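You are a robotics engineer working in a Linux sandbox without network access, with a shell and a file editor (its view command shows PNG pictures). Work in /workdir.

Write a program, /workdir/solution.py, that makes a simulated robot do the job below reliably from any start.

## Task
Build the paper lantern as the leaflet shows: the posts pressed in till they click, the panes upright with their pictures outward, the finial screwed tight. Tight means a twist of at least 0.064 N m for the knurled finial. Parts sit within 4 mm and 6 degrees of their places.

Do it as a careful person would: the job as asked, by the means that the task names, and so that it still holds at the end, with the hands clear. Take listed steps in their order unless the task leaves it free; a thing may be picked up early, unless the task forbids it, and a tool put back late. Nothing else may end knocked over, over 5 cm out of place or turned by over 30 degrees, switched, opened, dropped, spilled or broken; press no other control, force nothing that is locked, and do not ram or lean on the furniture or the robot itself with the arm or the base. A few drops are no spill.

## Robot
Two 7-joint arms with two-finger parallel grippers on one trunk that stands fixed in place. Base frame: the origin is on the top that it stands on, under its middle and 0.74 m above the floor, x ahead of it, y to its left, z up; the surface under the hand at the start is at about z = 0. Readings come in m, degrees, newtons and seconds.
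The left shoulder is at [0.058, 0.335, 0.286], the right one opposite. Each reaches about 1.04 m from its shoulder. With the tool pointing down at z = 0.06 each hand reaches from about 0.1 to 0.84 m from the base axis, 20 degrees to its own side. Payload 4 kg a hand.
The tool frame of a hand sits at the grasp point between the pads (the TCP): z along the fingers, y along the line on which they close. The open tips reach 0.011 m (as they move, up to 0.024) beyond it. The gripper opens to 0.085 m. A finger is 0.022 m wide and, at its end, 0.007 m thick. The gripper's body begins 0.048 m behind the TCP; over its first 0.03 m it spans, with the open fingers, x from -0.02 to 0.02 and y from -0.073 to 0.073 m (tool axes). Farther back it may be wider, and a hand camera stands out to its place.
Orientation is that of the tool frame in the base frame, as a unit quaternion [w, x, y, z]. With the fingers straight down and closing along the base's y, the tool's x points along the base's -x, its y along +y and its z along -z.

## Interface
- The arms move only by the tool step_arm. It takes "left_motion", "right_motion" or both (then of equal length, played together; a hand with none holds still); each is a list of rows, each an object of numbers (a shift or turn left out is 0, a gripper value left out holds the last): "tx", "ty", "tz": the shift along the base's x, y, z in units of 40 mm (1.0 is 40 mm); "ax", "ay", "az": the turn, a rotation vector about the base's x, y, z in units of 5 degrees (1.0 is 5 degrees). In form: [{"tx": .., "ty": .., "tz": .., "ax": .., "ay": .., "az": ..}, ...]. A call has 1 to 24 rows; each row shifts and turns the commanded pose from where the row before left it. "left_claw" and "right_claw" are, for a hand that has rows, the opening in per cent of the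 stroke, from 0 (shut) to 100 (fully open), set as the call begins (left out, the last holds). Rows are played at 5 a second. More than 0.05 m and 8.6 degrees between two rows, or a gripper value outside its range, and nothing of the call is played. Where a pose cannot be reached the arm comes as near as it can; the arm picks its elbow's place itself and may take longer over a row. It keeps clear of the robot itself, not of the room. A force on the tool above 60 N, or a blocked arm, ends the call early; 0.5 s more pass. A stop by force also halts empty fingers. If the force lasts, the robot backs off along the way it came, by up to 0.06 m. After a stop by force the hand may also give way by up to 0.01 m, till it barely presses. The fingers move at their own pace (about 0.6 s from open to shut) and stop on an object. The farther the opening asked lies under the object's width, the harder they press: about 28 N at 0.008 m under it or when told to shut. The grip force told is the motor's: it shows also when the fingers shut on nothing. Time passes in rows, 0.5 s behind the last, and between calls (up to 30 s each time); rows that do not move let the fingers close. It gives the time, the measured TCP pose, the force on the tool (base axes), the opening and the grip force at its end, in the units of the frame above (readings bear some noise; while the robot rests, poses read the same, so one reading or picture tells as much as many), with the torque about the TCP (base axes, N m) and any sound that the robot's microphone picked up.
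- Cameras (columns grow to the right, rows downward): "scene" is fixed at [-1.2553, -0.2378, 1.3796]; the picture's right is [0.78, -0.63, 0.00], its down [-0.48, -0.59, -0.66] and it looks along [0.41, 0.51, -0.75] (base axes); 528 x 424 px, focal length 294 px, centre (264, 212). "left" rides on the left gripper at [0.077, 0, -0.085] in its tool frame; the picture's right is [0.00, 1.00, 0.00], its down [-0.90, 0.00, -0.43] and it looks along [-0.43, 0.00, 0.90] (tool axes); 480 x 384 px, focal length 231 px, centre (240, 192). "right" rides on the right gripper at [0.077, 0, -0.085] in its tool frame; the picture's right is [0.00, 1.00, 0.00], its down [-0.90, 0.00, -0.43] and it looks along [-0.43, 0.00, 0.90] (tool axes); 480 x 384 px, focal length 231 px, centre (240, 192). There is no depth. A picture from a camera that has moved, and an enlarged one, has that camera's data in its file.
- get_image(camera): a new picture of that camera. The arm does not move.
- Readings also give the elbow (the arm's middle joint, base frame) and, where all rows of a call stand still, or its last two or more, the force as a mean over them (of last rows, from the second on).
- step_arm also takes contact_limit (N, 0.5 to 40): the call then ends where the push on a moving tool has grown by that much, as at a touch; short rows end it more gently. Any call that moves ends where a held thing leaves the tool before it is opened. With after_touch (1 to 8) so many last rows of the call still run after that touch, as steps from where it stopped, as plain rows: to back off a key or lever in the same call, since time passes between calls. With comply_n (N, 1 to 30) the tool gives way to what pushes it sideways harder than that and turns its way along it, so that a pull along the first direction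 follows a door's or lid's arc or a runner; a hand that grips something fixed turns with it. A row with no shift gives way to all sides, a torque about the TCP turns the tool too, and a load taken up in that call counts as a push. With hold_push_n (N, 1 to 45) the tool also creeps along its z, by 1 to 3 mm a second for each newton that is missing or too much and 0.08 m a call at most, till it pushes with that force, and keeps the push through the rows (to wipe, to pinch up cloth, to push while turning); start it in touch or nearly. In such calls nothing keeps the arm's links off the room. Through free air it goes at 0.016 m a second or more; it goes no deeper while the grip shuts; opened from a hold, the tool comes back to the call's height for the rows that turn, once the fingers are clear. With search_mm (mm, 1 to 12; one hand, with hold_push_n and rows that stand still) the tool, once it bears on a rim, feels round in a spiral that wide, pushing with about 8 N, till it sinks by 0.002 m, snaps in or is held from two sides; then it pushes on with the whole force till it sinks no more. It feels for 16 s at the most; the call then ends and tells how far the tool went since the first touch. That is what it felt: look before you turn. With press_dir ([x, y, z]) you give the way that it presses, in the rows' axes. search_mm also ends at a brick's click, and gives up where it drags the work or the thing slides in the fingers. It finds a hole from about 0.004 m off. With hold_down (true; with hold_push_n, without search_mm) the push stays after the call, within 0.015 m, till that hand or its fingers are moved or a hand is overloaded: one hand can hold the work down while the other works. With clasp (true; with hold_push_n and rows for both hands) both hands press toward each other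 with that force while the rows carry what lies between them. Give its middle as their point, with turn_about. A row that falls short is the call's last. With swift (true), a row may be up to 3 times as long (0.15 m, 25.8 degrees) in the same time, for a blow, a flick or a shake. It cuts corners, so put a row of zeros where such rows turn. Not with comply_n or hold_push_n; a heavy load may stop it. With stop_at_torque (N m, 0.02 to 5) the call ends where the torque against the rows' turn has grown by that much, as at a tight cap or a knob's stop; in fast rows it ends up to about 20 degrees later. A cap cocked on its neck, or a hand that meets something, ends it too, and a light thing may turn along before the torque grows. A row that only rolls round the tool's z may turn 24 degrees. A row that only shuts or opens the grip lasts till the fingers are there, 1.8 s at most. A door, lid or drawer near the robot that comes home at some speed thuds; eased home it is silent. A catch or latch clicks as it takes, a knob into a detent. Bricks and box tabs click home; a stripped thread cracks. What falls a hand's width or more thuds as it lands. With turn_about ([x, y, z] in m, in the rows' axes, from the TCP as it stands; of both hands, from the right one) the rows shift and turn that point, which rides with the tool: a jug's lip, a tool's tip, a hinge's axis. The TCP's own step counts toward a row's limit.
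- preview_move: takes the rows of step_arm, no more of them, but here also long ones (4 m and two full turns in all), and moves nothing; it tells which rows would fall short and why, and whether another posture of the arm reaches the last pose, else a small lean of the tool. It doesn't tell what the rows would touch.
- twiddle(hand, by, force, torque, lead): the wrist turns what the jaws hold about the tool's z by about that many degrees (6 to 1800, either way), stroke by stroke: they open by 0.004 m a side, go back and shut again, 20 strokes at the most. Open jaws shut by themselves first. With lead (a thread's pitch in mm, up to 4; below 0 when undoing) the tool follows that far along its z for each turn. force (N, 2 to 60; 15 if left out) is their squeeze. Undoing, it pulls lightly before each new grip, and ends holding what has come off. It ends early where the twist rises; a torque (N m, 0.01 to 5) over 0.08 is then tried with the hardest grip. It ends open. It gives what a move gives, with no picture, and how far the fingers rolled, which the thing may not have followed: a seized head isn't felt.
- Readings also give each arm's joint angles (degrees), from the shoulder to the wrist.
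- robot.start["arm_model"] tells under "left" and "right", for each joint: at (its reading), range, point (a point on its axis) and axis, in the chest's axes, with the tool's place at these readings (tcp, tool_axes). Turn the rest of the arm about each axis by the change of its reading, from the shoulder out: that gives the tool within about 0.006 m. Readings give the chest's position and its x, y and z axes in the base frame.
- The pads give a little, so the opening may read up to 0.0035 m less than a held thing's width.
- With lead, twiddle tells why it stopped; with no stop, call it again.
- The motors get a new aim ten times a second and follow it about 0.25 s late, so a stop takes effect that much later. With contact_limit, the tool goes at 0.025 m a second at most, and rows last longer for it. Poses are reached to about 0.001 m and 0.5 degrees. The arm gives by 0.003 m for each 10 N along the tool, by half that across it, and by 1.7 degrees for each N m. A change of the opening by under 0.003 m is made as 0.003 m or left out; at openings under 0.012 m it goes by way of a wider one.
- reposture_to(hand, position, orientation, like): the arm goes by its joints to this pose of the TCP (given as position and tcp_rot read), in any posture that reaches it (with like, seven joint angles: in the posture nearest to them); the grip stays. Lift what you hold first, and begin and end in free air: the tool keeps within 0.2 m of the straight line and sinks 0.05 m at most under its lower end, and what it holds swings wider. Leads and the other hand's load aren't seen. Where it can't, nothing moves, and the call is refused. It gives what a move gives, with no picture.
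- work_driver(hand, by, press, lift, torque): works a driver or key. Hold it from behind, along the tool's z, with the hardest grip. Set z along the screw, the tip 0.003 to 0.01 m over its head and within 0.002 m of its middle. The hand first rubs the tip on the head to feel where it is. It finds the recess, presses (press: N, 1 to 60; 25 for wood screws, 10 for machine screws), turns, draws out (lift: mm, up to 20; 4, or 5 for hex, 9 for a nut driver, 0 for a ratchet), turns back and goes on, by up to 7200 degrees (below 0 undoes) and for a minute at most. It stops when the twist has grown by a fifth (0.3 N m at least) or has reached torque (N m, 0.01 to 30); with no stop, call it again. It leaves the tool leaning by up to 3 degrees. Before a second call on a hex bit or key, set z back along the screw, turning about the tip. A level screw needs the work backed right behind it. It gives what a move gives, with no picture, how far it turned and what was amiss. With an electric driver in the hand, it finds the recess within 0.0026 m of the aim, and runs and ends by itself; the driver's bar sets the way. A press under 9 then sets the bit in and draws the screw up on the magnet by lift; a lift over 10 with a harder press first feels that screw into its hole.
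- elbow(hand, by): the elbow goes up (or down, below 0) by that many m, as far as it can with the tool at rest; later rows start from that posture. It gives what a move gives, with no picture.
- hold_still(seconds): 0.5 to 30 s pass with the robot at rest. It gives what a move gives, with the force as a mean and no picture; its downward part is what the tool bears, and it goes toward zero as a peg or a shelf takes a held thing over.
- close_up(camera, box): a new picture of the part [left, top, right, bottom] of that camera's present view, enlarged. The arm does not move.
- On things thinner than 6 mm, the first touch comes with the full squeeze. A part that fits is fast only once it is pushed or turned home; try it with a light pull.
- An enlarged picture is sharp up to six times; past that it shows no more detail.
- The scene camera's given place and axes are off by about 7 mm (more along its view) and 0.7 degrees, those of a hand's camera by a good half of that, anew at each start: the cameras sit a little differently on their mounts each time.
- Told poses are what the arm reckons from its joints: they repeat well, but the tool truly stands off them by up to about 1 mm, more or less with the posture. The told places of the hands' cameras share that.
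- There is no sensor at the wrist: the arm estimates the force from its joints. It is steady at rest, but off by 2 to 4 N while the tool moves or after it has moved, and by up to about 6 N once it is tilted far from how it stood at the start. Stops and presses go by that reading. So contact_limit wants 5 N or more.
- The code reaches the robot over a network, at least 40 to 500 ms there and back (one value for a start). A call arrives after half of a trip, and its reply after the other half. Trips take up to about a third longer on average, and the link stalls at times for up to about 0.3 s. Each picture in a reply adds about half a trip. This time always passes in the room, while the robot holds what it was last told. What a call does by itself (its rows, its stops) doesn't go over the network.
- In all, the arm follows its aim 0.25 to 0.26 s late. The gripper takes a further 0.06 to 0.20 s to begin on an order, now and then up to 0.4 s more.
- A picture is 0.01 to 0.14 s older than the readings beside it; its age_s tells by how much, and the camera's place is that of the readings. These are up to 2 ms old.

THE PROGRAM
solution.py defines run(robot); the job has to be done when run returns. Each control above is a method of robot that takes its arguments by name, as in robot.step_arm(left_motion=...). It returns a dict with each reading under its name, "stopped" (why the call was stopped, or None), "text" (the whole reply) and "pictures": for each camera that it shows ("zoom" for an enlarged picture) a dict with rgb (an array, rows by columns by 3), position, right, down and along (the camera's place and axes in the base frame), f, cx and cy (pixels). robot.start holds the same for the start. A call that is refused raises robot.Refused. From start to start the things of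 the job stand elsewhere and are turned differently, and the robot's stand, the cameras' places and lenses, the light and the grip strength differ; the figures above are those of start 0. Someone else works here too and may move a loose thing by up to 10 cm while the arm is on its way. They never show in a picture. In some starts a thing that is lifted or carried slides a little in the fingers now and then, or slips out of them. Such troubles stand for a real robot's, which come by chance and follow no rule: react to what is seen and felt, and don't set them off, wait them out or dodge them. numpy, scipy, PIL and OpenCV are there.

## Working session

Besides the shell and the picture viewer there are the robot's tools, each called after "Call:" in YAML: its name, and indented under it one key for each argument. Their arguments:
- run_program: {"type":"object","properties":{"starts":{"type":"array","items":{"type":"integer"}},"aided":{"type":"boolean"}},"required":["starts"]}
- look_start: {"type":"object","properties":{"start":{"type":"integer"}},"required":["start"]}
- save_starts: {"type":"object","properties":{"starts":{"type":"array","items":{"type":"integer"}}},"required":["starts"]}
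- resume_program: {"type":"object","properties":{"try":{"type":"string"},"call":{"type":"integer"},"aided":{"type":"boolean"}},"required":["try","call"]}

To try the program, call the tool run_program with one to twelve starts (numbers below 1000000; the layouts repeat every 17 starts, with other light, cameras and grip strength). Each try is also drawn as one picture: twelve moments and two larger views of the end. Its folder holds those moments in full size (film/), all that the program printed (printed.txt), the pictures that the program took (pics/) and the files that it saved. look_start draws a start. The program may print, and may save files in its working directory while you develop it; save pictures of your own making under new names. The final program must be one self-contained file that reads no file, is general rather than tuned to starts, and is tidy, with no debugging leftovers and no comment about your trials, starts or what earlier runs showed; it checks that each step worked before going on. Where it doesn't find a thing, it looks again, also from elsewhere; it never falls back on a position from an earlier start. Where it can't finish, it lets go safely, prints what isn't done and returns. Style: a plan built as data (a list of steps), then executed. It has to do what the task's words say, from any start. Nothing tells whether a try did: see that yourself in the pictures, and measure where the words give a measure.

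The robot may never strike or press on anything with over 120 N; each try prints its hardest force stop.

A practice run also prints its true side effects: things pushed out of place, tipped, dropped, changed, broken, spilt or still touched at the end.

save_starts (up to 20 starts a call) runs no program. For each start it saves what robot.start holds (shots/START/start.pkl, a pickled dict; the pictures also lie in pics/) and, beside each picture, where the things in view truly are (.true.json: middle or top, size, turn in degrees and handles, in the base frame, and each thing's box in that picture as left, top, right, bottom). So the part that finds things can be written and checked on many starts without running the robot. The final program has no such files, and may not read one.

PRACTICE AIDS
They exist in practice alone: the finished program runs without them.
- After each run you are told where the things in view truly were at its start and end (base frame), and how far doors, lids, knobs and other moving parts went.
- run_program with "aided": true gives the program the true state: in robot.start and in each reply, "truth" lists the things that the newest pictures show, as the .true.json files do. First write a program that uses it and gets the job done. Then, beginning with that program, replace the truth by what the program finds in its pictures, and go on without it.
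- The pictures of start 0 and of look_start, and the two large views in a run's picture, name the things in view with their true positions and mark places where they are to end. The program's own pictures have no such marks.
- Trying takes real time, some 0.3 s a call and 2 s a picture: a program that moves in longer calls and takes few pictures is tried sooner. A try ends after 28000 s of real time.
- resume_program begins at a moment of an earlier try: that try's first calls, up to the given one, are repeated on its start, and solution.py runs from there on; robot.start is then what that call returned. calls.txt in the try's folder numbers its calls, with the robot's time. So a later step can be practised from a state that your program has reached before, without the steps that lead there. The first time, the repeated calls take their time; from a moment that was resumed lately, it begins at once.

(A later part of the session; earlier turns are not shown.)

```bash
cd /workdir && cmp solution.py my/final_069.py && echo same && wc -l solution.py && ls runs | tail -5 && diff -r src my/src_069
```

```text
same
2787 solution.py
074_start362
074_start363
074_start364
074_start365
074_start366
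diff -r src/50_job.py my/src_069/50_job.py
555,556c555,556
<         slant = corner @ turn(x=-6) @ inverse(corner)
<         for aside in (0.0, -2.0, 2.0):
---
>         slant = corner @ turn(x=-4) @ inverse(corner)
>         for aside in (0.0, -1.5, 1.5):
559c559
<                            for y, z in ((-3, 110), (-3, 99), (0.8, 99), (0.6, 93))]
---
>                            for y, z in ((-2.2, 110), (-2.2, 101.5), (0.8, 101.5), (0.6, 95))]
561c561
<             if not self.lower(hand, *way, raised(aim, 83 * MM), step=2 * MM, force=7.0):
---
>             if not self.lower(hand, *way, raised(aim, 85 * MM), step=2 * MM, force=7.0):
```

```bash
cd /workdir && wc -l src/*.py && sed -n 1,420p src/50_job.py
```

```text
   151 src/00_head.py
   352 src/10_shapes.py
   541 src/20_sight.py
   366 src/30_hand.py
   526 src/40_scene.py
   851 src/50_job.py
  2787 total
# ---------------------------------------------------------------- the job

HOVER = 0.07
RELEASE = 0.014
PANE_ENTRY = 107 * MM
SEAT_TOLERANCE = (3 * MM, 4.5)
TIGHT = 0.1


class Job(Workplace):
    """Takes the parts and fits them to the lantern."""

    def __init__(self, robot):
        super().__init__(robot)
        self.used = collections.Counter()

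    # ------------------------------------------------------------ taking a part

    def unease(self, hand, pose):
        """The price of a tool pose for the arm; infinite where it cannot be reached."""
        tilt = angle_between(pose[:3, 2], -UP)
        if tilt > 92 or (strain := max(hand.strain(pose), hand.strain(raised(pose, 0.1)))) > 0.92:
            return math.inf
        reach, _, roll, _ = hand.posture(pose)
        slant = (tilt / 90 + (tilt / 60) ** 2) * (1 + max(0.34 - reach, 0.0) / 0.04)
        return strain + slant + ((reach - 0.43) / 0.3) ** 2 + (roll / 400) ** 2

    def crowding(self, poses, openings, obstacles):
        """The price of tool poses for their nearness to obstacles; infinite where they touch."""
        least = math.inf
        for pose, opening in itertools.product(poses, openings):
            anywhere, body = clearance(pose, opening, obstacles)
            if anywhere < 0:
                return math.inf
            least = min(least, body)
        return max(0.0, 1.0 - least / 0.015)

    def bystanders(self, hand, part):
        """All that a hand has to keep off while it works with a part."""
        return self.known(part) + self.rig.stand + [self.terrain, self.rig.other(hand).parked]

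    def taking_price(self, hand, part, grasp):
        pose, others = grasp.on(part), self.bystanders(hand, part)
        coming = [pose @ shift(z=-back) for back in (0, 0.03, HOVER)]
        giver = part.holder.body() if part.holder else []
        snug = grasp.width + 5 * MM
        return max(self.crowding(coming, (snug, grasp.open_width), others + [part] + giver),
                   self.crowding([raised(pose, 0.04), raised(pose, 0.1)], [snug], others))

    def putting_price(self, hand, part, grasp, place):
        poses = [raised(place @ grasp.pose, height) for height in (0, 0.03, 0.07, 0.12)]
        others = self.bystanders(hand, part) + [fixed(part.name, part.solids, place)]
        return self.crowding(poses, (grasp.width + 5 * MM, grasp.width + RELEASE), others)

    def grasp_plans(self, part, grasps, places):
        """Hands, grasps and places for taking a part and putting it there, the easiest first.

        The costly checks for room are made only for the plans that get to the head of the queue.
        """
        queue, serial = [], itertools.count()

        def offer(price, *plan):
            if price < math.inf:
                heapq.heappush(queue, (price, next(serial), plan))

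        for hand, grasp in itertools.product(self.free_hands(), grasps):
            skew = 0.0 if part.holder else 6 * (part.world @ grasp.pose)[2, 1] ** 2
            offer(grasp.price + self.unease(hand, grasp.on(part)) + skew, hand, grasp, None, False)
        while queue:
            price, _, (hand, grasp, place, checked) = heapq.heappop(queue)
            if checked:
                yield hand, grasp, place
            elif place is not None:
                price += self.putting_price(hand, part, grasp, place)
                offer(price, hand, grasp, place, True)
            else:
                price += self.taking_price(hand, part, grasp)
                for place in places if price < math.inf else ():
                    effort = self.unease(hand, place @ grasp.pose) + gap(part.world, place)[1] / 900
                    offer(price + effort, hand, grasp, place, False)

    def hover_over(self, part, grasps, places):
        """Brings a hand over a part by the easiest plan that its arm can see through."""
        tries = collections.Counter()
        for hand, grasp, place in self.grasp_plans(part, grasps, places):
            kind = hand, grasp.pose[:3, :3].tobytes()
            tries[kind] += 1
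            if tries[kind] > 3:
                continue
            if len(tries) > 10:
                break
            taking, putting = grasp.on(part), place @ grasp.pose
            onward = [taking]
            # The way on can only be tried out while the other arm is not in it.
            if not part.holder:
                self.park(self.rig.other(hand))
                lifted, over = raised(taking, 0.08), raised(putting, 0.08)
                onward += [lifted, *hand.detours(lifted, over)[0], over, putting, over]
            if self.travel(hand, taking @ shift(z=-HOVER), grasp.open_width, onward):
                return hand, grasp, place
        raise NoGrasp(f"no hand can take the {part.name} where it is")

    def refind(self, part):
        """Looks for a part again: first on the lantern or in the rack that it belongs to."""
        if part.holder:
            raise Trouble(f"the {part.name} is not seen where the other hand holds it")
        if part.carrier is self.base:
            self.find_lantern()
            if self.seen_in_place(part, self.close_views(part)):
                return
        for parts, rack, slots in self.racks():
            if part in parts:
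                self.read_rack(parts, rack, slots)
                if part.carrier is rack:
                    return
        part.forget()
        self.locate(part)

    def recheck(self, hand, part):
        """How far the hand's camera finds a part from where it was thought to be."""
        expected = part.pose
        view = hand.look(part.extent, 1.15 + 0.015 / part.radius)
        if self.refine(part, [view], self.looseness(part), 10 * MM) < GOOD_FIT:
            part.pose = expected
            return math.inf
        return gap(expected, part.pose)[0]

    def approach(self, part, grasps, places):
        """Brings the open fingers around a part; gives the hand, the grasp and the place."""
        if part.pose is None:
            self.refind(part)
        for _ in range(5):
            hand, grasp, place = self.hover_over(part, grasps, places())
            miss = self.recheck(hand, part)
            if miss < 8 * MM:
                goal = grasp.on(part)
                hand.move(goal @ shift(z=-0.045), step=0.02)
                if hand.feel(goal, step=5 * MM, force=9.0):
                    miss = math.inf
                else:
                    hand.home_in(goal, [0, 0, 0.01], 0.8 * MM)
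                    miss = self.recheck(hand, part)
                if miss < 5 * MM:
                    return hand, grasp, place
                hand.move(goal @ shift(z=-HOVER), step=0.02)
            if miss == math.inf:
                self.refind(part)
        raise Trouble(f"the fingers do not get around the {part.name}")

    def take(self, part, grasps, places):
        """Takes a part from where it rests, or from the other hand.

        Gives the place, of those that are alike, that suits the grasp.
        """
        hand, grasp, place = self.approach(part, grasps, places)
        if grasp.plunge:
            hand.feel(hand.aim @ shift(z=grasp.plunge), step=2 * MM, force=5.0)
        hand.set_opening(grasp.clasp)
        if not hand.holds(grasp):
            self.back_off(hand, grasp)
            if not part.holder:
                part.forget()
            raise Trouble(f"the fingers missed the {part.name}")
        giver, passing = part.holder, part.grasp
        part.pose, part.carrier, hand.held = inverse(grasp.pose), hand, part
        part.grasp, part.askew, part.presumed = grasp, False, False
        if giver:
            giver.held = None
            self.back_off(giver, passing)
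            self.park(giver)
        else:
            self.draw_out(hand)
        return place

    def back_off(self, hand, grasp):
        hand.set_opening(grasp.open_width)
        hand.move(hand.aim @ shift(z=-HOVER), step=0.02)

    def draw_out(self, hand):
        """Slowly lifts the held part clear of all things; one that leans is set straight."""
        part = hand.held
        pose, dots = hand.aim @ part.pose, part.solids[0].dots(0.012)
        if pose[2, 2] > 0.99:
            pose = moved(pose, spin=np.degrees(np.cross(pose[:3, 2], UP)))
        lift, others = 0.03, self.known(hand)
        while lift < 0.13 and room(apply(raised(pose, lift), dots), others).min() < 5 * MM:
            lift += 0.01
        way = [raised(pose, height) @ part.grasp.pose for height in (4 * MM, lift)]
        if hand.can_follow(way + [raised(way[-1], 0.05)]):
            hand.move(*way, step=0.01)
        else:
            self.rise(hand, lift, 0.01)

    # ------------------------------------------------------------ getting a better hold

    def awkwardness(self, hand, part, tool, opening):
        """The price of a tool pose at a part on the table, for the arm and for want of room."""
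        price, others = self.unease(hand, tool), self.bystanders(hand, part)
        if price < math.inf:
            price += self.crowding([raised(tool, 4 * MM)], [opening], others)
        return price

    def standing_places(self, part):
        return [shift(*spot) @ turn(z=angle) for spot in self.free_spots(part) for angle in ROUND]

    def other_places(self, part):
        return [spot for spot in self.standing_places(part) if gap(spot, part.world)[0] > 0.06]

    def lying_places(self, part):
        """Poses for a part on the free table from which a slanted hand takes it most easily."""
        rest = part.resting(90)
        tools = [rest @ grasp.pose for grasp in part.grasps]
        tools = [tool for tool in tools if angle_between(tool[:3, 2], -np.array([1, 0, 1])) < 5]

        def price(spot):
            return max(min(self.awkwardness(hand, part, shift(*roll) @ spot @ tool, STROKE)
                           for hand in self.rig.hands for tool in tools)
                       for roll in itertools.product((-0.015, 0.015), repeat=2))

        spots = sorted(self.other_places(part), key=price)
        sides = [[spot for spot in spots if spot[1, 3] * side > 0][:4] for side in (1, -1)]
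        return [spot @ rest for spot in itertools.chain(*sides) if price(spot) < math.inf]

    def set_down(self, hand, place):
        self.must_travel(hand, raised(place, 0.04) @ inverse(hand.held.pose))
        self.lower(hand, raised(place, -1.5 * MM), force=10.0)
        self.let_go(hand, place, None)

    def put_away(self, hand):
        """Sets the held part down on a free spot of the table."""
        part = hand.held
        rolls = range(0, 180, max(part.period, 90))
        rests = [part.resting(tilt) @ turn(z=roll) for tilt in (0, 90, -90) for roll in rolls]
        places = [spot @ rest for spot in self.standing_places(part) for rest in rests]

        def price(place):
            return self.awkwardness(hand, part, place @ inverse(part.pose), hand.opening)

        if min(map(price, places), default=math.inf) == math.inf:
            raise Trouble(f"there is no free spot for the {part.name}")
        self.set_down(hand, min(places, key=price))

    def put_straight_down(self, hand):
        hand.resync()
        hand.feel(raised(hand.aim, -hand.held.extent[:, 2].min()), step=5 * MM)
        self.let_go(hand, hand.held.world, None)

    def move_aside(self, part, grasps, places):
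        """Takes a part to one of some places on the table, and finds it there."""
        place = self.take(part, grasps, places)
        self.set_down(part.holder, place)
        if not self.inspect(part):
            self.locate(part)

    def stand_aside(self, part):
        self.move_aside(part, part.grasps, lambda: self.standing_places(part))

    def lay_aside(self, part):
        self.move_aside(part, part.grasps, lambda: self.lying_places(part))

    def fish_out(self, part):
        """Takes a part out of a tight corner, by any hold, and puts it down in the open."""
        def places():
            return [spot @ part.laid_down() for spot in self.other_places(part)]

        self.move_aside(part, part.rough_grasps(), places)

    def leave_for_last(self, post):
        """Swaps a post that has fallen by the rack for one in it; those are what hems it in."""
        standing = self.load(self.post_rack)
        gaps = [thing.distance(post.extent).min() for thing in (self.post_rack, self.base)]
        if not standing or gaps[0] > gaps[1]:
            raise NoGrasp("no post in the rack is in the way")
        last = standing[-1]
        post.pose, post.carrier, last.pose, last.carrier = last.pose, last.carrier, post.pose, None
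        post.askew, last.askew = False, post.askew

    def slides(self, part):
        """Level shifts that meet no obstacle and give a lying part more room, the best first."""
        things = self.known(part) + self.rig.stand
        others = things + [self.terrain]
        dots = apply(raised(part.world, 2 * MM), part.solids[0].dots(0.01))
        least = min(room(dots, others).min(), 0.0) - 2.5 * MM

        def price(offset):
            flat = (dots + offset) * [1, 1, 0]
            low = min(thing.distance(flat + 0.01 * UP).min() for thing in things)
            high = room(np.array([(part.middle + offset) * [1, 1, 0] + 0.1 * UP]), others)[0]
            cramp = max(0.03 - low, 0) / 0.015 + max(0.1 - high, 0) / 0.02
            return cramp + np.linalg.norm(offset) / 0.1

        found = []
        for angle in range(0, 360, 15):
            for length in np.arange(1, 16) * 0.01:
                offset = apply(turn(z=angle), [length, 0, 0])
                if room(dots + offset, others).min() < least or (part.middle + offset)[0] < 0.12:
                    break
                if price(offset) < price(0 * offset) - 0.3:
                    found.append((price(offset), offset))
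        return [offset for _, offset in sorted(found, key=lambda pair: pair[0])]

    def pressing_poses(self, part):
        """Hands and tool poses for pressing on a lying part with shut fingers, the best first."""
        sky, dots, found = part.middle + UP, gripper_dots(0)[0], []
        asides = np.array([(0, 0, 0), (0, 0, 1), (0, 0, -1), (0, 1, 0), (0, -1, 0)])
        asides = asides * 0.6 * (part.corners.max(0) - part.centre)
        rays = apply(part.world, part.centre + asides) - sky
        for aside, depth, ray in zip(asides, part.entry(sky, rays), rays):
            if depth == math.inf:
                continue
            for heading, lean, side in itertools.product(ROUND, (0, 20, 40), (-20, 0, 20)):
                attitude = pointing_down(heading, -lean) @ turn(x=side)
                tips = apply(attitude, dots)
                lowest = tips[tips[:, 2] < tips[:, 2].min() + MM].mean(axis=0)
                tool = shift(*sky + depth * ray - lowest) @ attitude
                found += [(self.unease(hand, tool) + np.linalg.norm(aside) / 0.04, hand, tool)
                          for hand in self.rig.hands]
        for price, hand, tool in sorted(found, key=lambda entry: entry[0]):
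            poses, others = [raised(tool, MM), raised(tool, 0.05)], self.bystanders(hand, part)
            if price < math.inf and self.crowding(poses, [0.0], others) < 1:
                yield hand, tool

    def drag_plans(self, part):
        """Hands, tool poses and shifts for sliding a lying part into the open."""
        if part.extent[:, 2].min() > 0.012:
            raise NoGrasp(f"the {part.name} would drag along what it lies on")
        starts = list(itertools.islice(self.pressing_poses(part), 40))
        for offset, (hand, tool) in itertools.product(self.slides(part)[:30], starts):
            way = [moved(tool, share * offset) for share in (0.25, 0.5, 0.75, 1)]
            others = self.bystanders(hand, part)
            if (self.unease(hand, way[-1]) < math.inf
                    and all(clearance(pose, 0.0, others)[1] > 0 for pose in way)):
                yield hand, tool, offset

    def drag_clear(self, part):
        """Slides a part that lies too close to other things, under the shut fingers."""
        for hand, tool, offset in itertools.islice(self.drag_plans(part), 0, 40, 5):
            self.park(self.rig.other(hand))
            if self.travel(hand, raised(tool, 0.05), 0.0, [tool, moved(tool, offset)]):
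                hand.move(raised(tool, 0.012), step=0.02)
                hand.feel(raised(tool, -5 * MM), step=2 * MM, force=5.0)
                hand.press(7)
                hand.press(7, hand.rows([moved(hand.aim, offset)], 4 * MM))
                hand.move(raised(hand.aim, 0.06), step=0.015)
                part.pose = moved(part.pose, offset)
                self.locate(part)
                return
        raise NoGrasp(f"the {part.name} cannot be slid clear")

    def present(self, hand):
        """Holds a part between the arms: its top toward the other hand, or else its picture."""
        part, taker = hand.held, self.rig.other(hand)
        others, sight = self.bystanders(hand, part), unit(np.array([0.0, taker.side, 0.7]))
        wanted = [grasp.pose for grasp in part.steep_grasps if not grasp.price]
        points = np.array(list(itertools.product((0.3, 0.42), (-0.1, 0.0, 0.1), (0.22, 0.28))))
        attitudes = [turn(z=taker.side * heading) @ turn(y=180 - tilt) @ turn(z=roll)
                     for heading in (45, 90) for tilt in (0, 45, 70, 90) for roll in ROUND]

        def price(tool):
            place, effort = tool @ part.pose, self.unease(hand, tool)
            if effort < math.inf and part.doubtful:
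                return effort + 20 * max(0.0, 0.6 + place[:3, 0] @ sight)
            return effort + min(self.unease(taker, place @ pose) for pose in wanted)

        self.park(taker)
        tools = [shift(*point - apply(attitude @ part.pose, part.centre)) @ attitude
                 for point in points[room(points, others) > part.radius] for attitude in attitudes]
        for tool in sorted(tools, key=price)[:20]:
            back = tool @ shift(z=-HOVER)
            roomy = self.crowding([raised(tool, -0.02), back], [STROKE], others) < 1
            if roomy and self.travel(hand, tool, onward=[back]):
                return
        raise Trouble(f"the {part.name} cannot be held out")

    def hold_out(self, part):
        """Holds a part out for the other hand, and measures it there."""
        hand = part.holder
        for _ in range(4):
            self.present(hand)
            views = [hand.look(part.extent, 1.3)] + self.watch(hand, part.extent, [(0, hand.side)])
            self.park(self.rig.other(hand))
            trial = functools.partial(self.refine, part, views, (3, 3, 3, 4, 4, 4), 12 * MM)
            if best_outcome([part, *views], slid(part.pose), trial) < GOOD_FIT:
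                raise Trouble(f"the {part.name} is not seen clearly in the fingers")
            if not part.doubtful:
                return
            self.read_picture(part, views)
            hold = inverse(part.pose)
            part.grasp = min(part.passing, key=lambda grasp: np.dot(gap(grasp.pose, hold), (1, MM)))
            if part.ready:
                return
        raise Trouble(f"the picture on the {part.name} cannot be made out")

    def hand_round(self, part):
        """Takes a part by any hold that serves, so that the other hand can take a better one."""
        self.take(part, part.passing, lambda: [raised(part.world, 0.1)])
        self.hold_out(part)

    # ------------------------------------------------------------ lining it up

    def framework(self):
        """The base and the posts that stand in it."""
        return [self.base] + [post for post in self.posts if post.carrier is self.base]

    def anchor(self):
        """The frame that the next part is fitted to, and the things that show where it is."""
        if self.roof.carrier is self.base:
            return self.roof, [self.roof]
        return self.base, self.framework()

    def find_lantern(self):
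        """Finds the lantern after it has been moved."""
        before = self.base.pose
        self.locate(self.base)
        alike = [self.base.pose @ turn(z=angle) for angle in SQUARE]
        self.base.pose = min(alike, key=lambda pose: gap(before, pose)[1])

    def watch(self, hand, points, directions):
        """The other hand's view of some points, best in one of some directions."""
        observer = self.rig.other(hand)
```

```bash
cd /workdir && sed -n 420,900p src/50_job.py
```

```text
        observer = self.rig.other(hand)

        def worth(vantage):
            seen, heading, pose = vantage
            facing = max(math.cos(math.radians(heading - azimuth(way))) for way in directions)
            return seen + 0.6 * facing + 0.3 * (gap(observer.pose, pose)[0] < 0.02)

        vantages = self.vantages(observer, points, (0.38, 0.46), (-30, -15), [hand.held])
        for _, _, pose in sorted(vantages, key=worth, reverse=True)[:5]:
            if gap(observer.pose, pose)[0] < 0.02 or self.travel(observer, pose, STROKE):
                return [observer.look(points, 1.2)]
        return []

    def surroundings(self, part, place):
        """The points that a picture of a part over its place should hold."""
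        seat = apply(self.base.world @ place, part.corners)
        level = max(seat[:, 2].min(), min(seat[:, 2].max(), part.extent[:, 2].min() - 0.015))
        halves = np.abs(part.corners[:, :2]).max(0) / MM + 22
        rim = apply(self.base.world @ place, block(*halves, 1).corners)
        return np.vstack([part.extent, rim * [1, 1, 0] + level * UP])

    def measure(self, hand, views):
        """Fits the held part and the lantern to the views, of which the first is the hand's own.

        The part may have slid up or down in the fingers, so the fit starts from several heights.
        That one counts which explains most edges with the least slide and shift of the cameras.
        """
        part, (anchor, marks) = hand.held, self.anchor()
        taken, pivot = inverse(part.grasp.pose), shift(*anchor.middle)
        rough = Unknown(self.base, (2, 2, 0, 0, 0, 0.7), pivot)
        fit(views[:1], marks, [rough], self.known(), 8 * MM)

        def trial():
            slide = gap(part.pose, taken)[0]
            cameras = [Unknown(view, (1, 1, 1, 0.1, 0.1, 0.1), roam=2) for view in views[1:]]
            unknowns = [Unknown(self.base, (2, 2, 0.5, 0.1, 0.1, 0.7), pivot, roam=0), *cameras,
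                        Unknown(part, (3, 0.5, 3, 0.4, 3, 0.5), np.eye(4), roam=1.3)]
            support = fit(views, [part, *marks], unknowns, self.known(), 12 * MM)
            lantern = [support[mark] for mark in marks]
            cost = 2 * slide + 0.007 * sum(camera.value @ camera.value for camera in cameras)
            return support[part] + 1.5 * np.mean(lantern) - cost, min(support[part], max(lantern))

        starts = [inverse(hand.pose) @ raised(hand.pose @ taken, slide * MM)
                  for slide in (0, -8, 8, -16, -24)]
        return best_outcome([part, self.base, *views], starts, trial)[1]

    def line_up(self, hand, place, entry):
        """Brings the held part over its place, which it enters at a height, and measures both."""
        part = hand.held

        def above(height):
            return raised(self.base.world @ place, height) @ inverse(part.pose)

        top = max(thing.extent[:, 2].max() for thing in [self.base, *self.load(self.base)])
        high = max(top - place[2, 3], entry) + 0.035
        for _ in range(4):
            self.must_travel(hand, above(high))
            anchor, marks = self.anchor()
            view = hand.look(np.vstack([anchor.extent, part.extent]))
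            unknown = Unknown(self.base, (3, 3, 0, 0, 0, 1.5))
            if max(fit([view], marks, [unknown], self.known(), 10 * MM).values()) > GOOD_FIT:
                break
            unknown.set(np.zeros(6))
            self.find_lantern()
        for _ in range(3):
            if hand.feel(above(entry + 0.015), step=5 * MM, force=8.0):
                hand.move(raised(hand.aim, 0.012), step=5 * MM)
            hand.play([STILL])
            points, across = self.surroundings(part, place), hand.pose[:3, 1]
            views = [hand.look(points)] + self.watch(hand, points, [across, -across])
            if self.measure(hand, views) < GOOD_FIT:
                raise Trouble(f"the {part.name} and its place are not seen clearly")
            distance, angle = gap(hand.pose, above(entry + 0.015))
            if distance < 5 * MM and angle < 3:
                return

    def steer(self, hand, goal, tolerance):
        """Moves the held part's foot exactly to a pose."""
        hand.resync()
        tool = goal @ inverse(hand.held.pose)
        hand.move(tool, step=5 * MM)
        hand.home_in(tool, hand.held.pose[:3, 3], tolerance)

    def lower(self, hand, *goals, step=3 * MM, force=6.0):
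        """Leads the held part through poses until it touches something."""
        tools = [goal @ inverse(hand.held.pose) for goal in goals]
        return hand.feel(*tools, step=step, force=force)

    def height_over(self, part, seat):
        return part.world[2, 3] - seat[2, 3]

    # ------------------------------------------------------------ seating it

    def seat_post(self, hand, seat):
        part, self.rig.clicked = hand.held, False
        self.steer(hand, raised(seat, 14.5 * MM), 0.5 * MM)
        self.lower(hand, raised(seat, -1 * MM))
        for force, options in ((8, {}), (12, {"search_mm": 3})):
            if not self.rig.clicked and self.height_over(part, seat) > 8 * MM:
                hand.press(force, **options)
        if not self.rig.clicked:
            if self.height_over(part, seat) > 7 * MM:
                raise Trouble("the post does not find its socket")
            hand.press(20, [STILL] * 8)

    def push_home(self, post):
        """Presses on a post's top with the shut fingers, for more force than a grip can pass on."""
        top = apply(post.world, [0, 0, post.corners[:, 2].max()])
        hand = self.hands_by_distance(top)[0]
        goal = moved(plumb(hand.pose), top + tip_reach(0.0) * UP - hand.pose[:3, 3])
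        self.must_travel(hand, raised(goal, 0.04))
        hand.move(raised(goal, 0.015), step=0.02, opening=0.0)
        hand.feel(raised(goal, -2 * MM))
        for force in (30, 38, 45):
            if not self.rig.clicked:
                hand.press(force, [STILL] * 8)
        hand.move(raised(goal, 0.05), step=0.02)

    def seat_plainly(self, hand, seat, entry):
        """Sets a part down into or onto its seat."""
        part = hand.held
        self.steer(hand, raised(seat, entry + 3 * MM), 0.6 * MM)
        self.lower(hand, raised(seat, -2 * MM), step=2 * MM, force=5.0)
        if self.height_over(part, seat) > 0.5 * entry:
            hand.press(6)
        if self.height_over(part, seat) > 0.6 * entry:
            raise Trouble(f"the {part.name} rests on the rim of its seat")

    def seat_pane(self, hand, seat):
        """Dips one corner of the pane into its groove, leans it in there, and lowers the rest.

        Where a corner lands on a post, it begins again a little to either side.
        """
        part = hand.held
        corner = shift(y=part.corners[:, 1].max())
        slant = corner @ turn(x=-6) @ inverse(corner)
        for aside in (0.0, -2.0, 2.0):
            aim = seat @ shift(y=aside * MM)
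            start, *way = [aim @ shift(y=y * MM, z=z * MM) @ slant
                           for y, z in ((-3, 110), (-3, 99), (0.8, 99), (0.6, 93))]
            self.steer(hand, start, 0.5 * MM)
            if not self.lower(hand, *way, raised(aim, 83 * MM), step=2 * MM, force=7.0):
                self.lower(hand, raised(aim, -2 * MM), step=5 * MM, force=8.0)
            if self.height_over(part, seat) < 90 * MM:
                break
        if 2 * MM < self.height_over(part, seat) < 90 * MM:
            hand.press(8, [STILL] * 10)
        if self.height_over(part, seat) > 0.025:
            raise Trouble(f"the {part.name} sticks in the grooves")

    def seat_finial(self, hand, seat):
        """Feels the top of the stud with the finial's rim, then finds where it sinks below that."""
        def height(x, y):
            goal = moved(seat, (turn(z=azimuth(hand.pose[:3, 1])) @ [y, x, 0, 0])[:3] * MM)
            if self.height_over(hand.held, goal) < 5 * MM:
                hand.move(raised(hand.aim, 4 * MM), step=2 * MM)
            self.steer(hand, raised(goal, 7 * MM), 0.4 * MM)
            self.lower(hand, raised(goal, -4 * MM), step=2 * MM, force=5.0)
            hand.press(6, [STILL] * 6)
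            return hand.pose[2, 3]

        stud, spots = height(0, 7), ((0, 0), (2, 0), (-2, 0), (0, 2), (0, -2))
        if not any(height(*spot) < stud - 1.5 * MM for spot in spots):
            raise Trouble("the finial does not go onto its stud")

    def let_go(self, hand, seat, carrier):
        """Leaves the held part on the lantern or the table and draws the fingers clear of it."""
        part, hand.held = hand.held, None
        part.pose, part.carrier = seat, None
        part.attach(carrier)
        hand.set_opening(part.grasp.width + RELEASE)
        hand.resync()
        lowest = apply(hand.pose, gripper_dots(round(hand.opening / MM))[0])[:, 2].min()
        hand.move(raised(hand.aim, max(part.extent[:, 2].max() + 0.03 - lowest, 0.05)), step=0.015)

    def close_views(self, part):
        hand, along = self.nearest_hand(part.middle), part.world[:3, 0] * isinstance(part, Pane)
        return self.tour(hand, [part], (0.3, 0.3), (-25, -10), along=along)

    def seen_in_place(self, part, views):
        """Fits a part on the lantern to the views; tells whether they show it."""
        marks = [mark for mark in self.framework() if mark is not part]
        unknowns = [Unknown(self.base, (1.5, 1.5, 0.5, 0.1, 0.1, 0.7))]
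        unknowns += [Unknown(view, (1, 1, 1, 0.1, 0.1, 0.1)) for view in views[1:]]
        unknowns += [Unknown(part, (1.5, 1.5, 2, 1.5, 1.5, 0 if part.round else 2))]
        if views and fit(views, [part, *marks], unknowns, self.known(), 8 * MM)[part] > GOOD_FIT:
            if not isinstance(part, Pane):
                return True
            if self.shows_top(part, views):
                self.read_picture(part, views)
                return True
        for unknown in unknowns:
            unknown.set(np.zeros(6))
        return False

    def confirm(self, part, place):
        """Checks by eye that a part sits in its place; in doubt from two more sides."""
        def sits(views):
            part.pose = place
            if not self.seen_in_place(part, views):
                return None
            distance, angle = gap(part.pose, place)
            return distance < SEAT_TOLERANCE[0] and angle < SEAT_TOLERANCE[1]

        points = np.vstack([part.extent, self.surroundings(part, place)])
        hands = self.hands_by_distance(part.middle)
        if not part.presumed and sits([hand.look(points, 1.25) for hand in hands]):
            return
        verdict = sits(self.close_views(part))
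        if verdict is None:
            self.find_lantern()
            verdict = sits(self.close_views(part))
        if verdict is None:
            part.forget()
            raise Trouble(f"the {part.name} is not seen in its place")
        if not verdict:
            part.attach(None)
            raise Trouble(f"the {part.name} does not sit right")

    def transfer(self, part, places, entry, seat):
        """Takes a part to one of some places on the lantern, seats it there and lets go of it."""
        def targets():
            return [] if part.doubtful else [self.base.world @ place for place in places]

        def price(target):
            return (self.unease(part.holder, target @ inverse(part.pose))
                    + self.putting_price(part.holder, part, part.grasp, target)
                    + gap(target, part.world)[1] / 200)

        target = min(targets(), key=price) if part.ready else None
        if target is None or price(target) == math.inf:
            target = self.take(part, part.grasps, targets)
        hand, place = part.holder, inverse(self.base.world) @ target
        self.line_up(hand, place, entry)
        seat(hand, self.base.world @ place)
        self.let_go(hand, self.base.world @ place, self.base)

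    def regroove(self, pane):
        """Stands a pane in any free grooves, either way round, to take it anew from there."""
        free = [place for place in PANE_PLACES.values()
                if all(gap(place, part.pose)[0] > 0.02 for part in self.load(self.base))]
        free += [place @ turn(z=180) for place in free]
        self.transfer(pane, free, PANE_ENTRY, self.seat_pane)
        pane.attach(None)

    def means_for(self, part):
        """The ways to bring a part into a better position to be taken, the simplest first."""
        last_resorts = sorted([self.fish_out, self.drag_clear], key=lambda a: self.used[a, part])
        if part.round:
            return [self.stand_aside, self.lay_aside, *last_resorts]
        if isinstance(part, Post):
            means, if_loose = [self.hand_round], [self.leave_for_last, *last_resorts]
        elif isinstance(part, Pane):
            means, if_loose = [self.regroove, self.hand_round], [self.drag_clear]
        else:
            means, if_loose = [self.stand_aside], [self.drag_clear]
        return means + if_loose if part.carrier is None else means

    def improve(self, part):
        """Makes a part easier to take, by the first means that serves."""
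        for action in self.means_for(part):
            with contextlib.suppress(NoGrasp):
                self.used[action, part] += 1
                action(part)
                return
        if part.holder:
            self.put_away(part.holder)
        else:
            part.forget()
        raise Trouble(f"no hand gets at the {part.name}")

    def install(self, part, place, entry, seat):
        """Brings a part to its place; by way of another one if no grasp suits both ends."""
        if part.lost_near(self.base.world @ place):
            # It is looked for by turns right in its place and all around.
            part.presumed = not part.presumed
            if part.presumed:
                part.pose, part.carrier = place, self.base
                return
        angles = [0] if isinstance(part, Pane) else range(0, 360, max(part.period, 30))
        places = [place @ turn(z=angle) for angle in angles]
        if part.holder and not part.ready:
            self.hold_out(part)
        for _ in range(5):
            with contextlib.suppress(NoGrasp):
                self.transfer(part, places, entry, seat)
                return
            self.improve(part)
        raise Trouble(f"no hand can bring the {part.name} to its place")

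    def put_in_place(self, part, place, entry, seat=None):
        if part.carrier is not self.base:
            seat = seat or functools.partial(self.seat_plainly, entry=entry)
            self.install(part, place, entry, seat)
        self.confirm(part, place)

    # ------------------------------------------------------------ the steps

    def read_posts(self):
        self.read_rack(*self.racks()[0])

    def read_panes(self):
        self.read_rack(*self.racks()[1])

    def stand_finial_up(self):
        if self.finial.holder:
            self.put_away(self.finial.holder)
        if self.finial.pose is None or not self.inspect(self.finial):
            self.locate(self.finial)
        for _ in range(5):
            if not self.finial.upright:
                self.improve(self.finial)
        if not self.finial.upright:
            raise Trouble("the finial does not stay standing")

    def fit_post(self, index):
        """Seats a post and presses it till it clicks; the click may come as the fingers let go."""
        post = self.posts[index]
        if post.carrier is not self.base:
            self.install(post, SOCKETS[index], 12 * MM, self.seat_post)
        if not self.rig.clicked:
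            self.confirm(post, SOCKETS[index] @ shift(z=1 * MM))
            self.push_home(post)
        if not self.rig.clicked:
            raise Trouble("the post has not clicked")
        post.pose, self.rig.clicked = SOCKETS[index], False

    def fit_tea_light(self):
        self.put_in_place(self.tea_light, TEA_LIGHT_PLACE, 6 * MM)

    def fit_pane(self, picture, side):
        self.put_in_place(self.panes[picture], PANE_PLACES[side], PANE_ENTRY, self.seat_pane)

    def fit_roof(self):
        self.put_in_place(self.roof, ROOF_PLACE, 8 * MM)
        # From above, the lantern is now to be told by its roof.
        self.base.solids.append(placed(self.roof.solids[0], self.roof.pose))
        self.base.paint = self.roof.paint

    def fit_finial(self):
        self.put_in_place(self.finial, self.roof.pose @ FINIAL_LOOSE, 3 * MM, self.seat_finial)

    def tighten_finial(self):
        finial = self.finial
        if finial.carrier is not self.base:
            self.fit_finial()
        hand, _, _ = self.approach(finial, finial.steep_grasps, lambda: [finial.world])
        stops = []
        while len(stops) < 12 and stops[-2:] != [True, True]:
            reply = self.rig.call("twiddle", hand=hand.name, by=60 if any(stops[-1:]) else 360,
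                                  lead=1.0, force=15, torque=TIGHT)
            stops.append("torque asked" in str(reply["stopped"]))
        hand.resync()
        hand.move(raised(hand.aim, 0.06), step=0.015)
        self.confirm(finial, self.roof.pose @ FINIAL_HOME)
        if stops[-2:] != [True, True]:
            raise Trouble("the finial does not get tight")

    def stand_clear(self):
        for hand in self.rig.hands:
            self.park(hand)

    def recover(self):
        """After trouble: forgets a part that has slipped out, and lifts the hands into free air."""
        for hand in self.rig.hands:
            hand.resync()
            if hand.held and not hand.holds(hand.held.grasp):
                hand.held.forget()
                hand.held = None
            other = self.rig.other(hand)
            if other.held and gap(hand.pose, other.pose)[0] < 0.2:
                hand.move(hand.aim @ shift(z=-HOVER), step=0.015)
            lowest = hand.held.extent[:, 2].min() if hand.held else hand.pose[2, 3] - 0.025
            if lowest < 0.16:
                self.rise(hand, 0.16 - lowest)

    def give_up(self):
        """Sets down what the hands hold and takes them away."""
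        with contextlib.suppress(Trouble):
            self.recover()
        means = self.put_away, self.put_straight_down
        for hand, action in itertools.product(self.rig.hands, means):
            with contextlib.suppress(Trouble):
                if hand.held:
                    action(hand)
        self.stand_clear()


PLAN = [
    ("finding the parts", Job.take_stock),
    ("calibrating the left camera", Job.calibrate, "left"),
    ("calibrating the right camera", Job.calibrate, "right"),
    ("finding the posts", Job.read_posts),
    ("standing the finial up", Job.stand_finial_up),
    *((f"pressing in post {index + 1}", Job.fit_post, index) for index in range(4)),
    ("setting in the tea light", Job.fit_tea_light),
    ("finding the panes", Job.read_panes),
    ("sliding in the house pane", Job.fit_pane, "house", "back"),
    ("sliding in the moon pane", Job.fit_pane, "moon", "left"),
    ("sliding in the tree pane", Job.fit_pane, "tree", "right"),
    ("sliding in the star pane", Job.fit_pane, "star", "front"),
    ("putting on the roof", Job.fit_roof),
    ("putting on the finial", Job.fit_finial),
    ("screwing the finial tight", Job.tighten_finial),
    ("standing clear", Job.stand_clear),
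]
ATTEMPTS, BUMPS = 10, 3


def carry_out(job, name, action, *arguments):
    """Tries a step until it works; tells whether it did."""
    for attempt in range(ATTEMPTS):
        try:
            if attempt:
                job.recover()
            action(job, *arguments)
            return True
        except Trouble as trouble:
            print(f"{name}: {trouble}")
            if job.rig.bumps >= BUMPS:
                break
    return False


def run(robot):
    job = Job(robot)
    for index, step in enumerate(PLAN):
        if not carry_out(job, *step):
            carry_out(job, "letting go", Job.give_up)
            print("Not done:", "; ".join(name for name, *_ in PLAN[index:]))
            return
    print("The lantern is built.")
```

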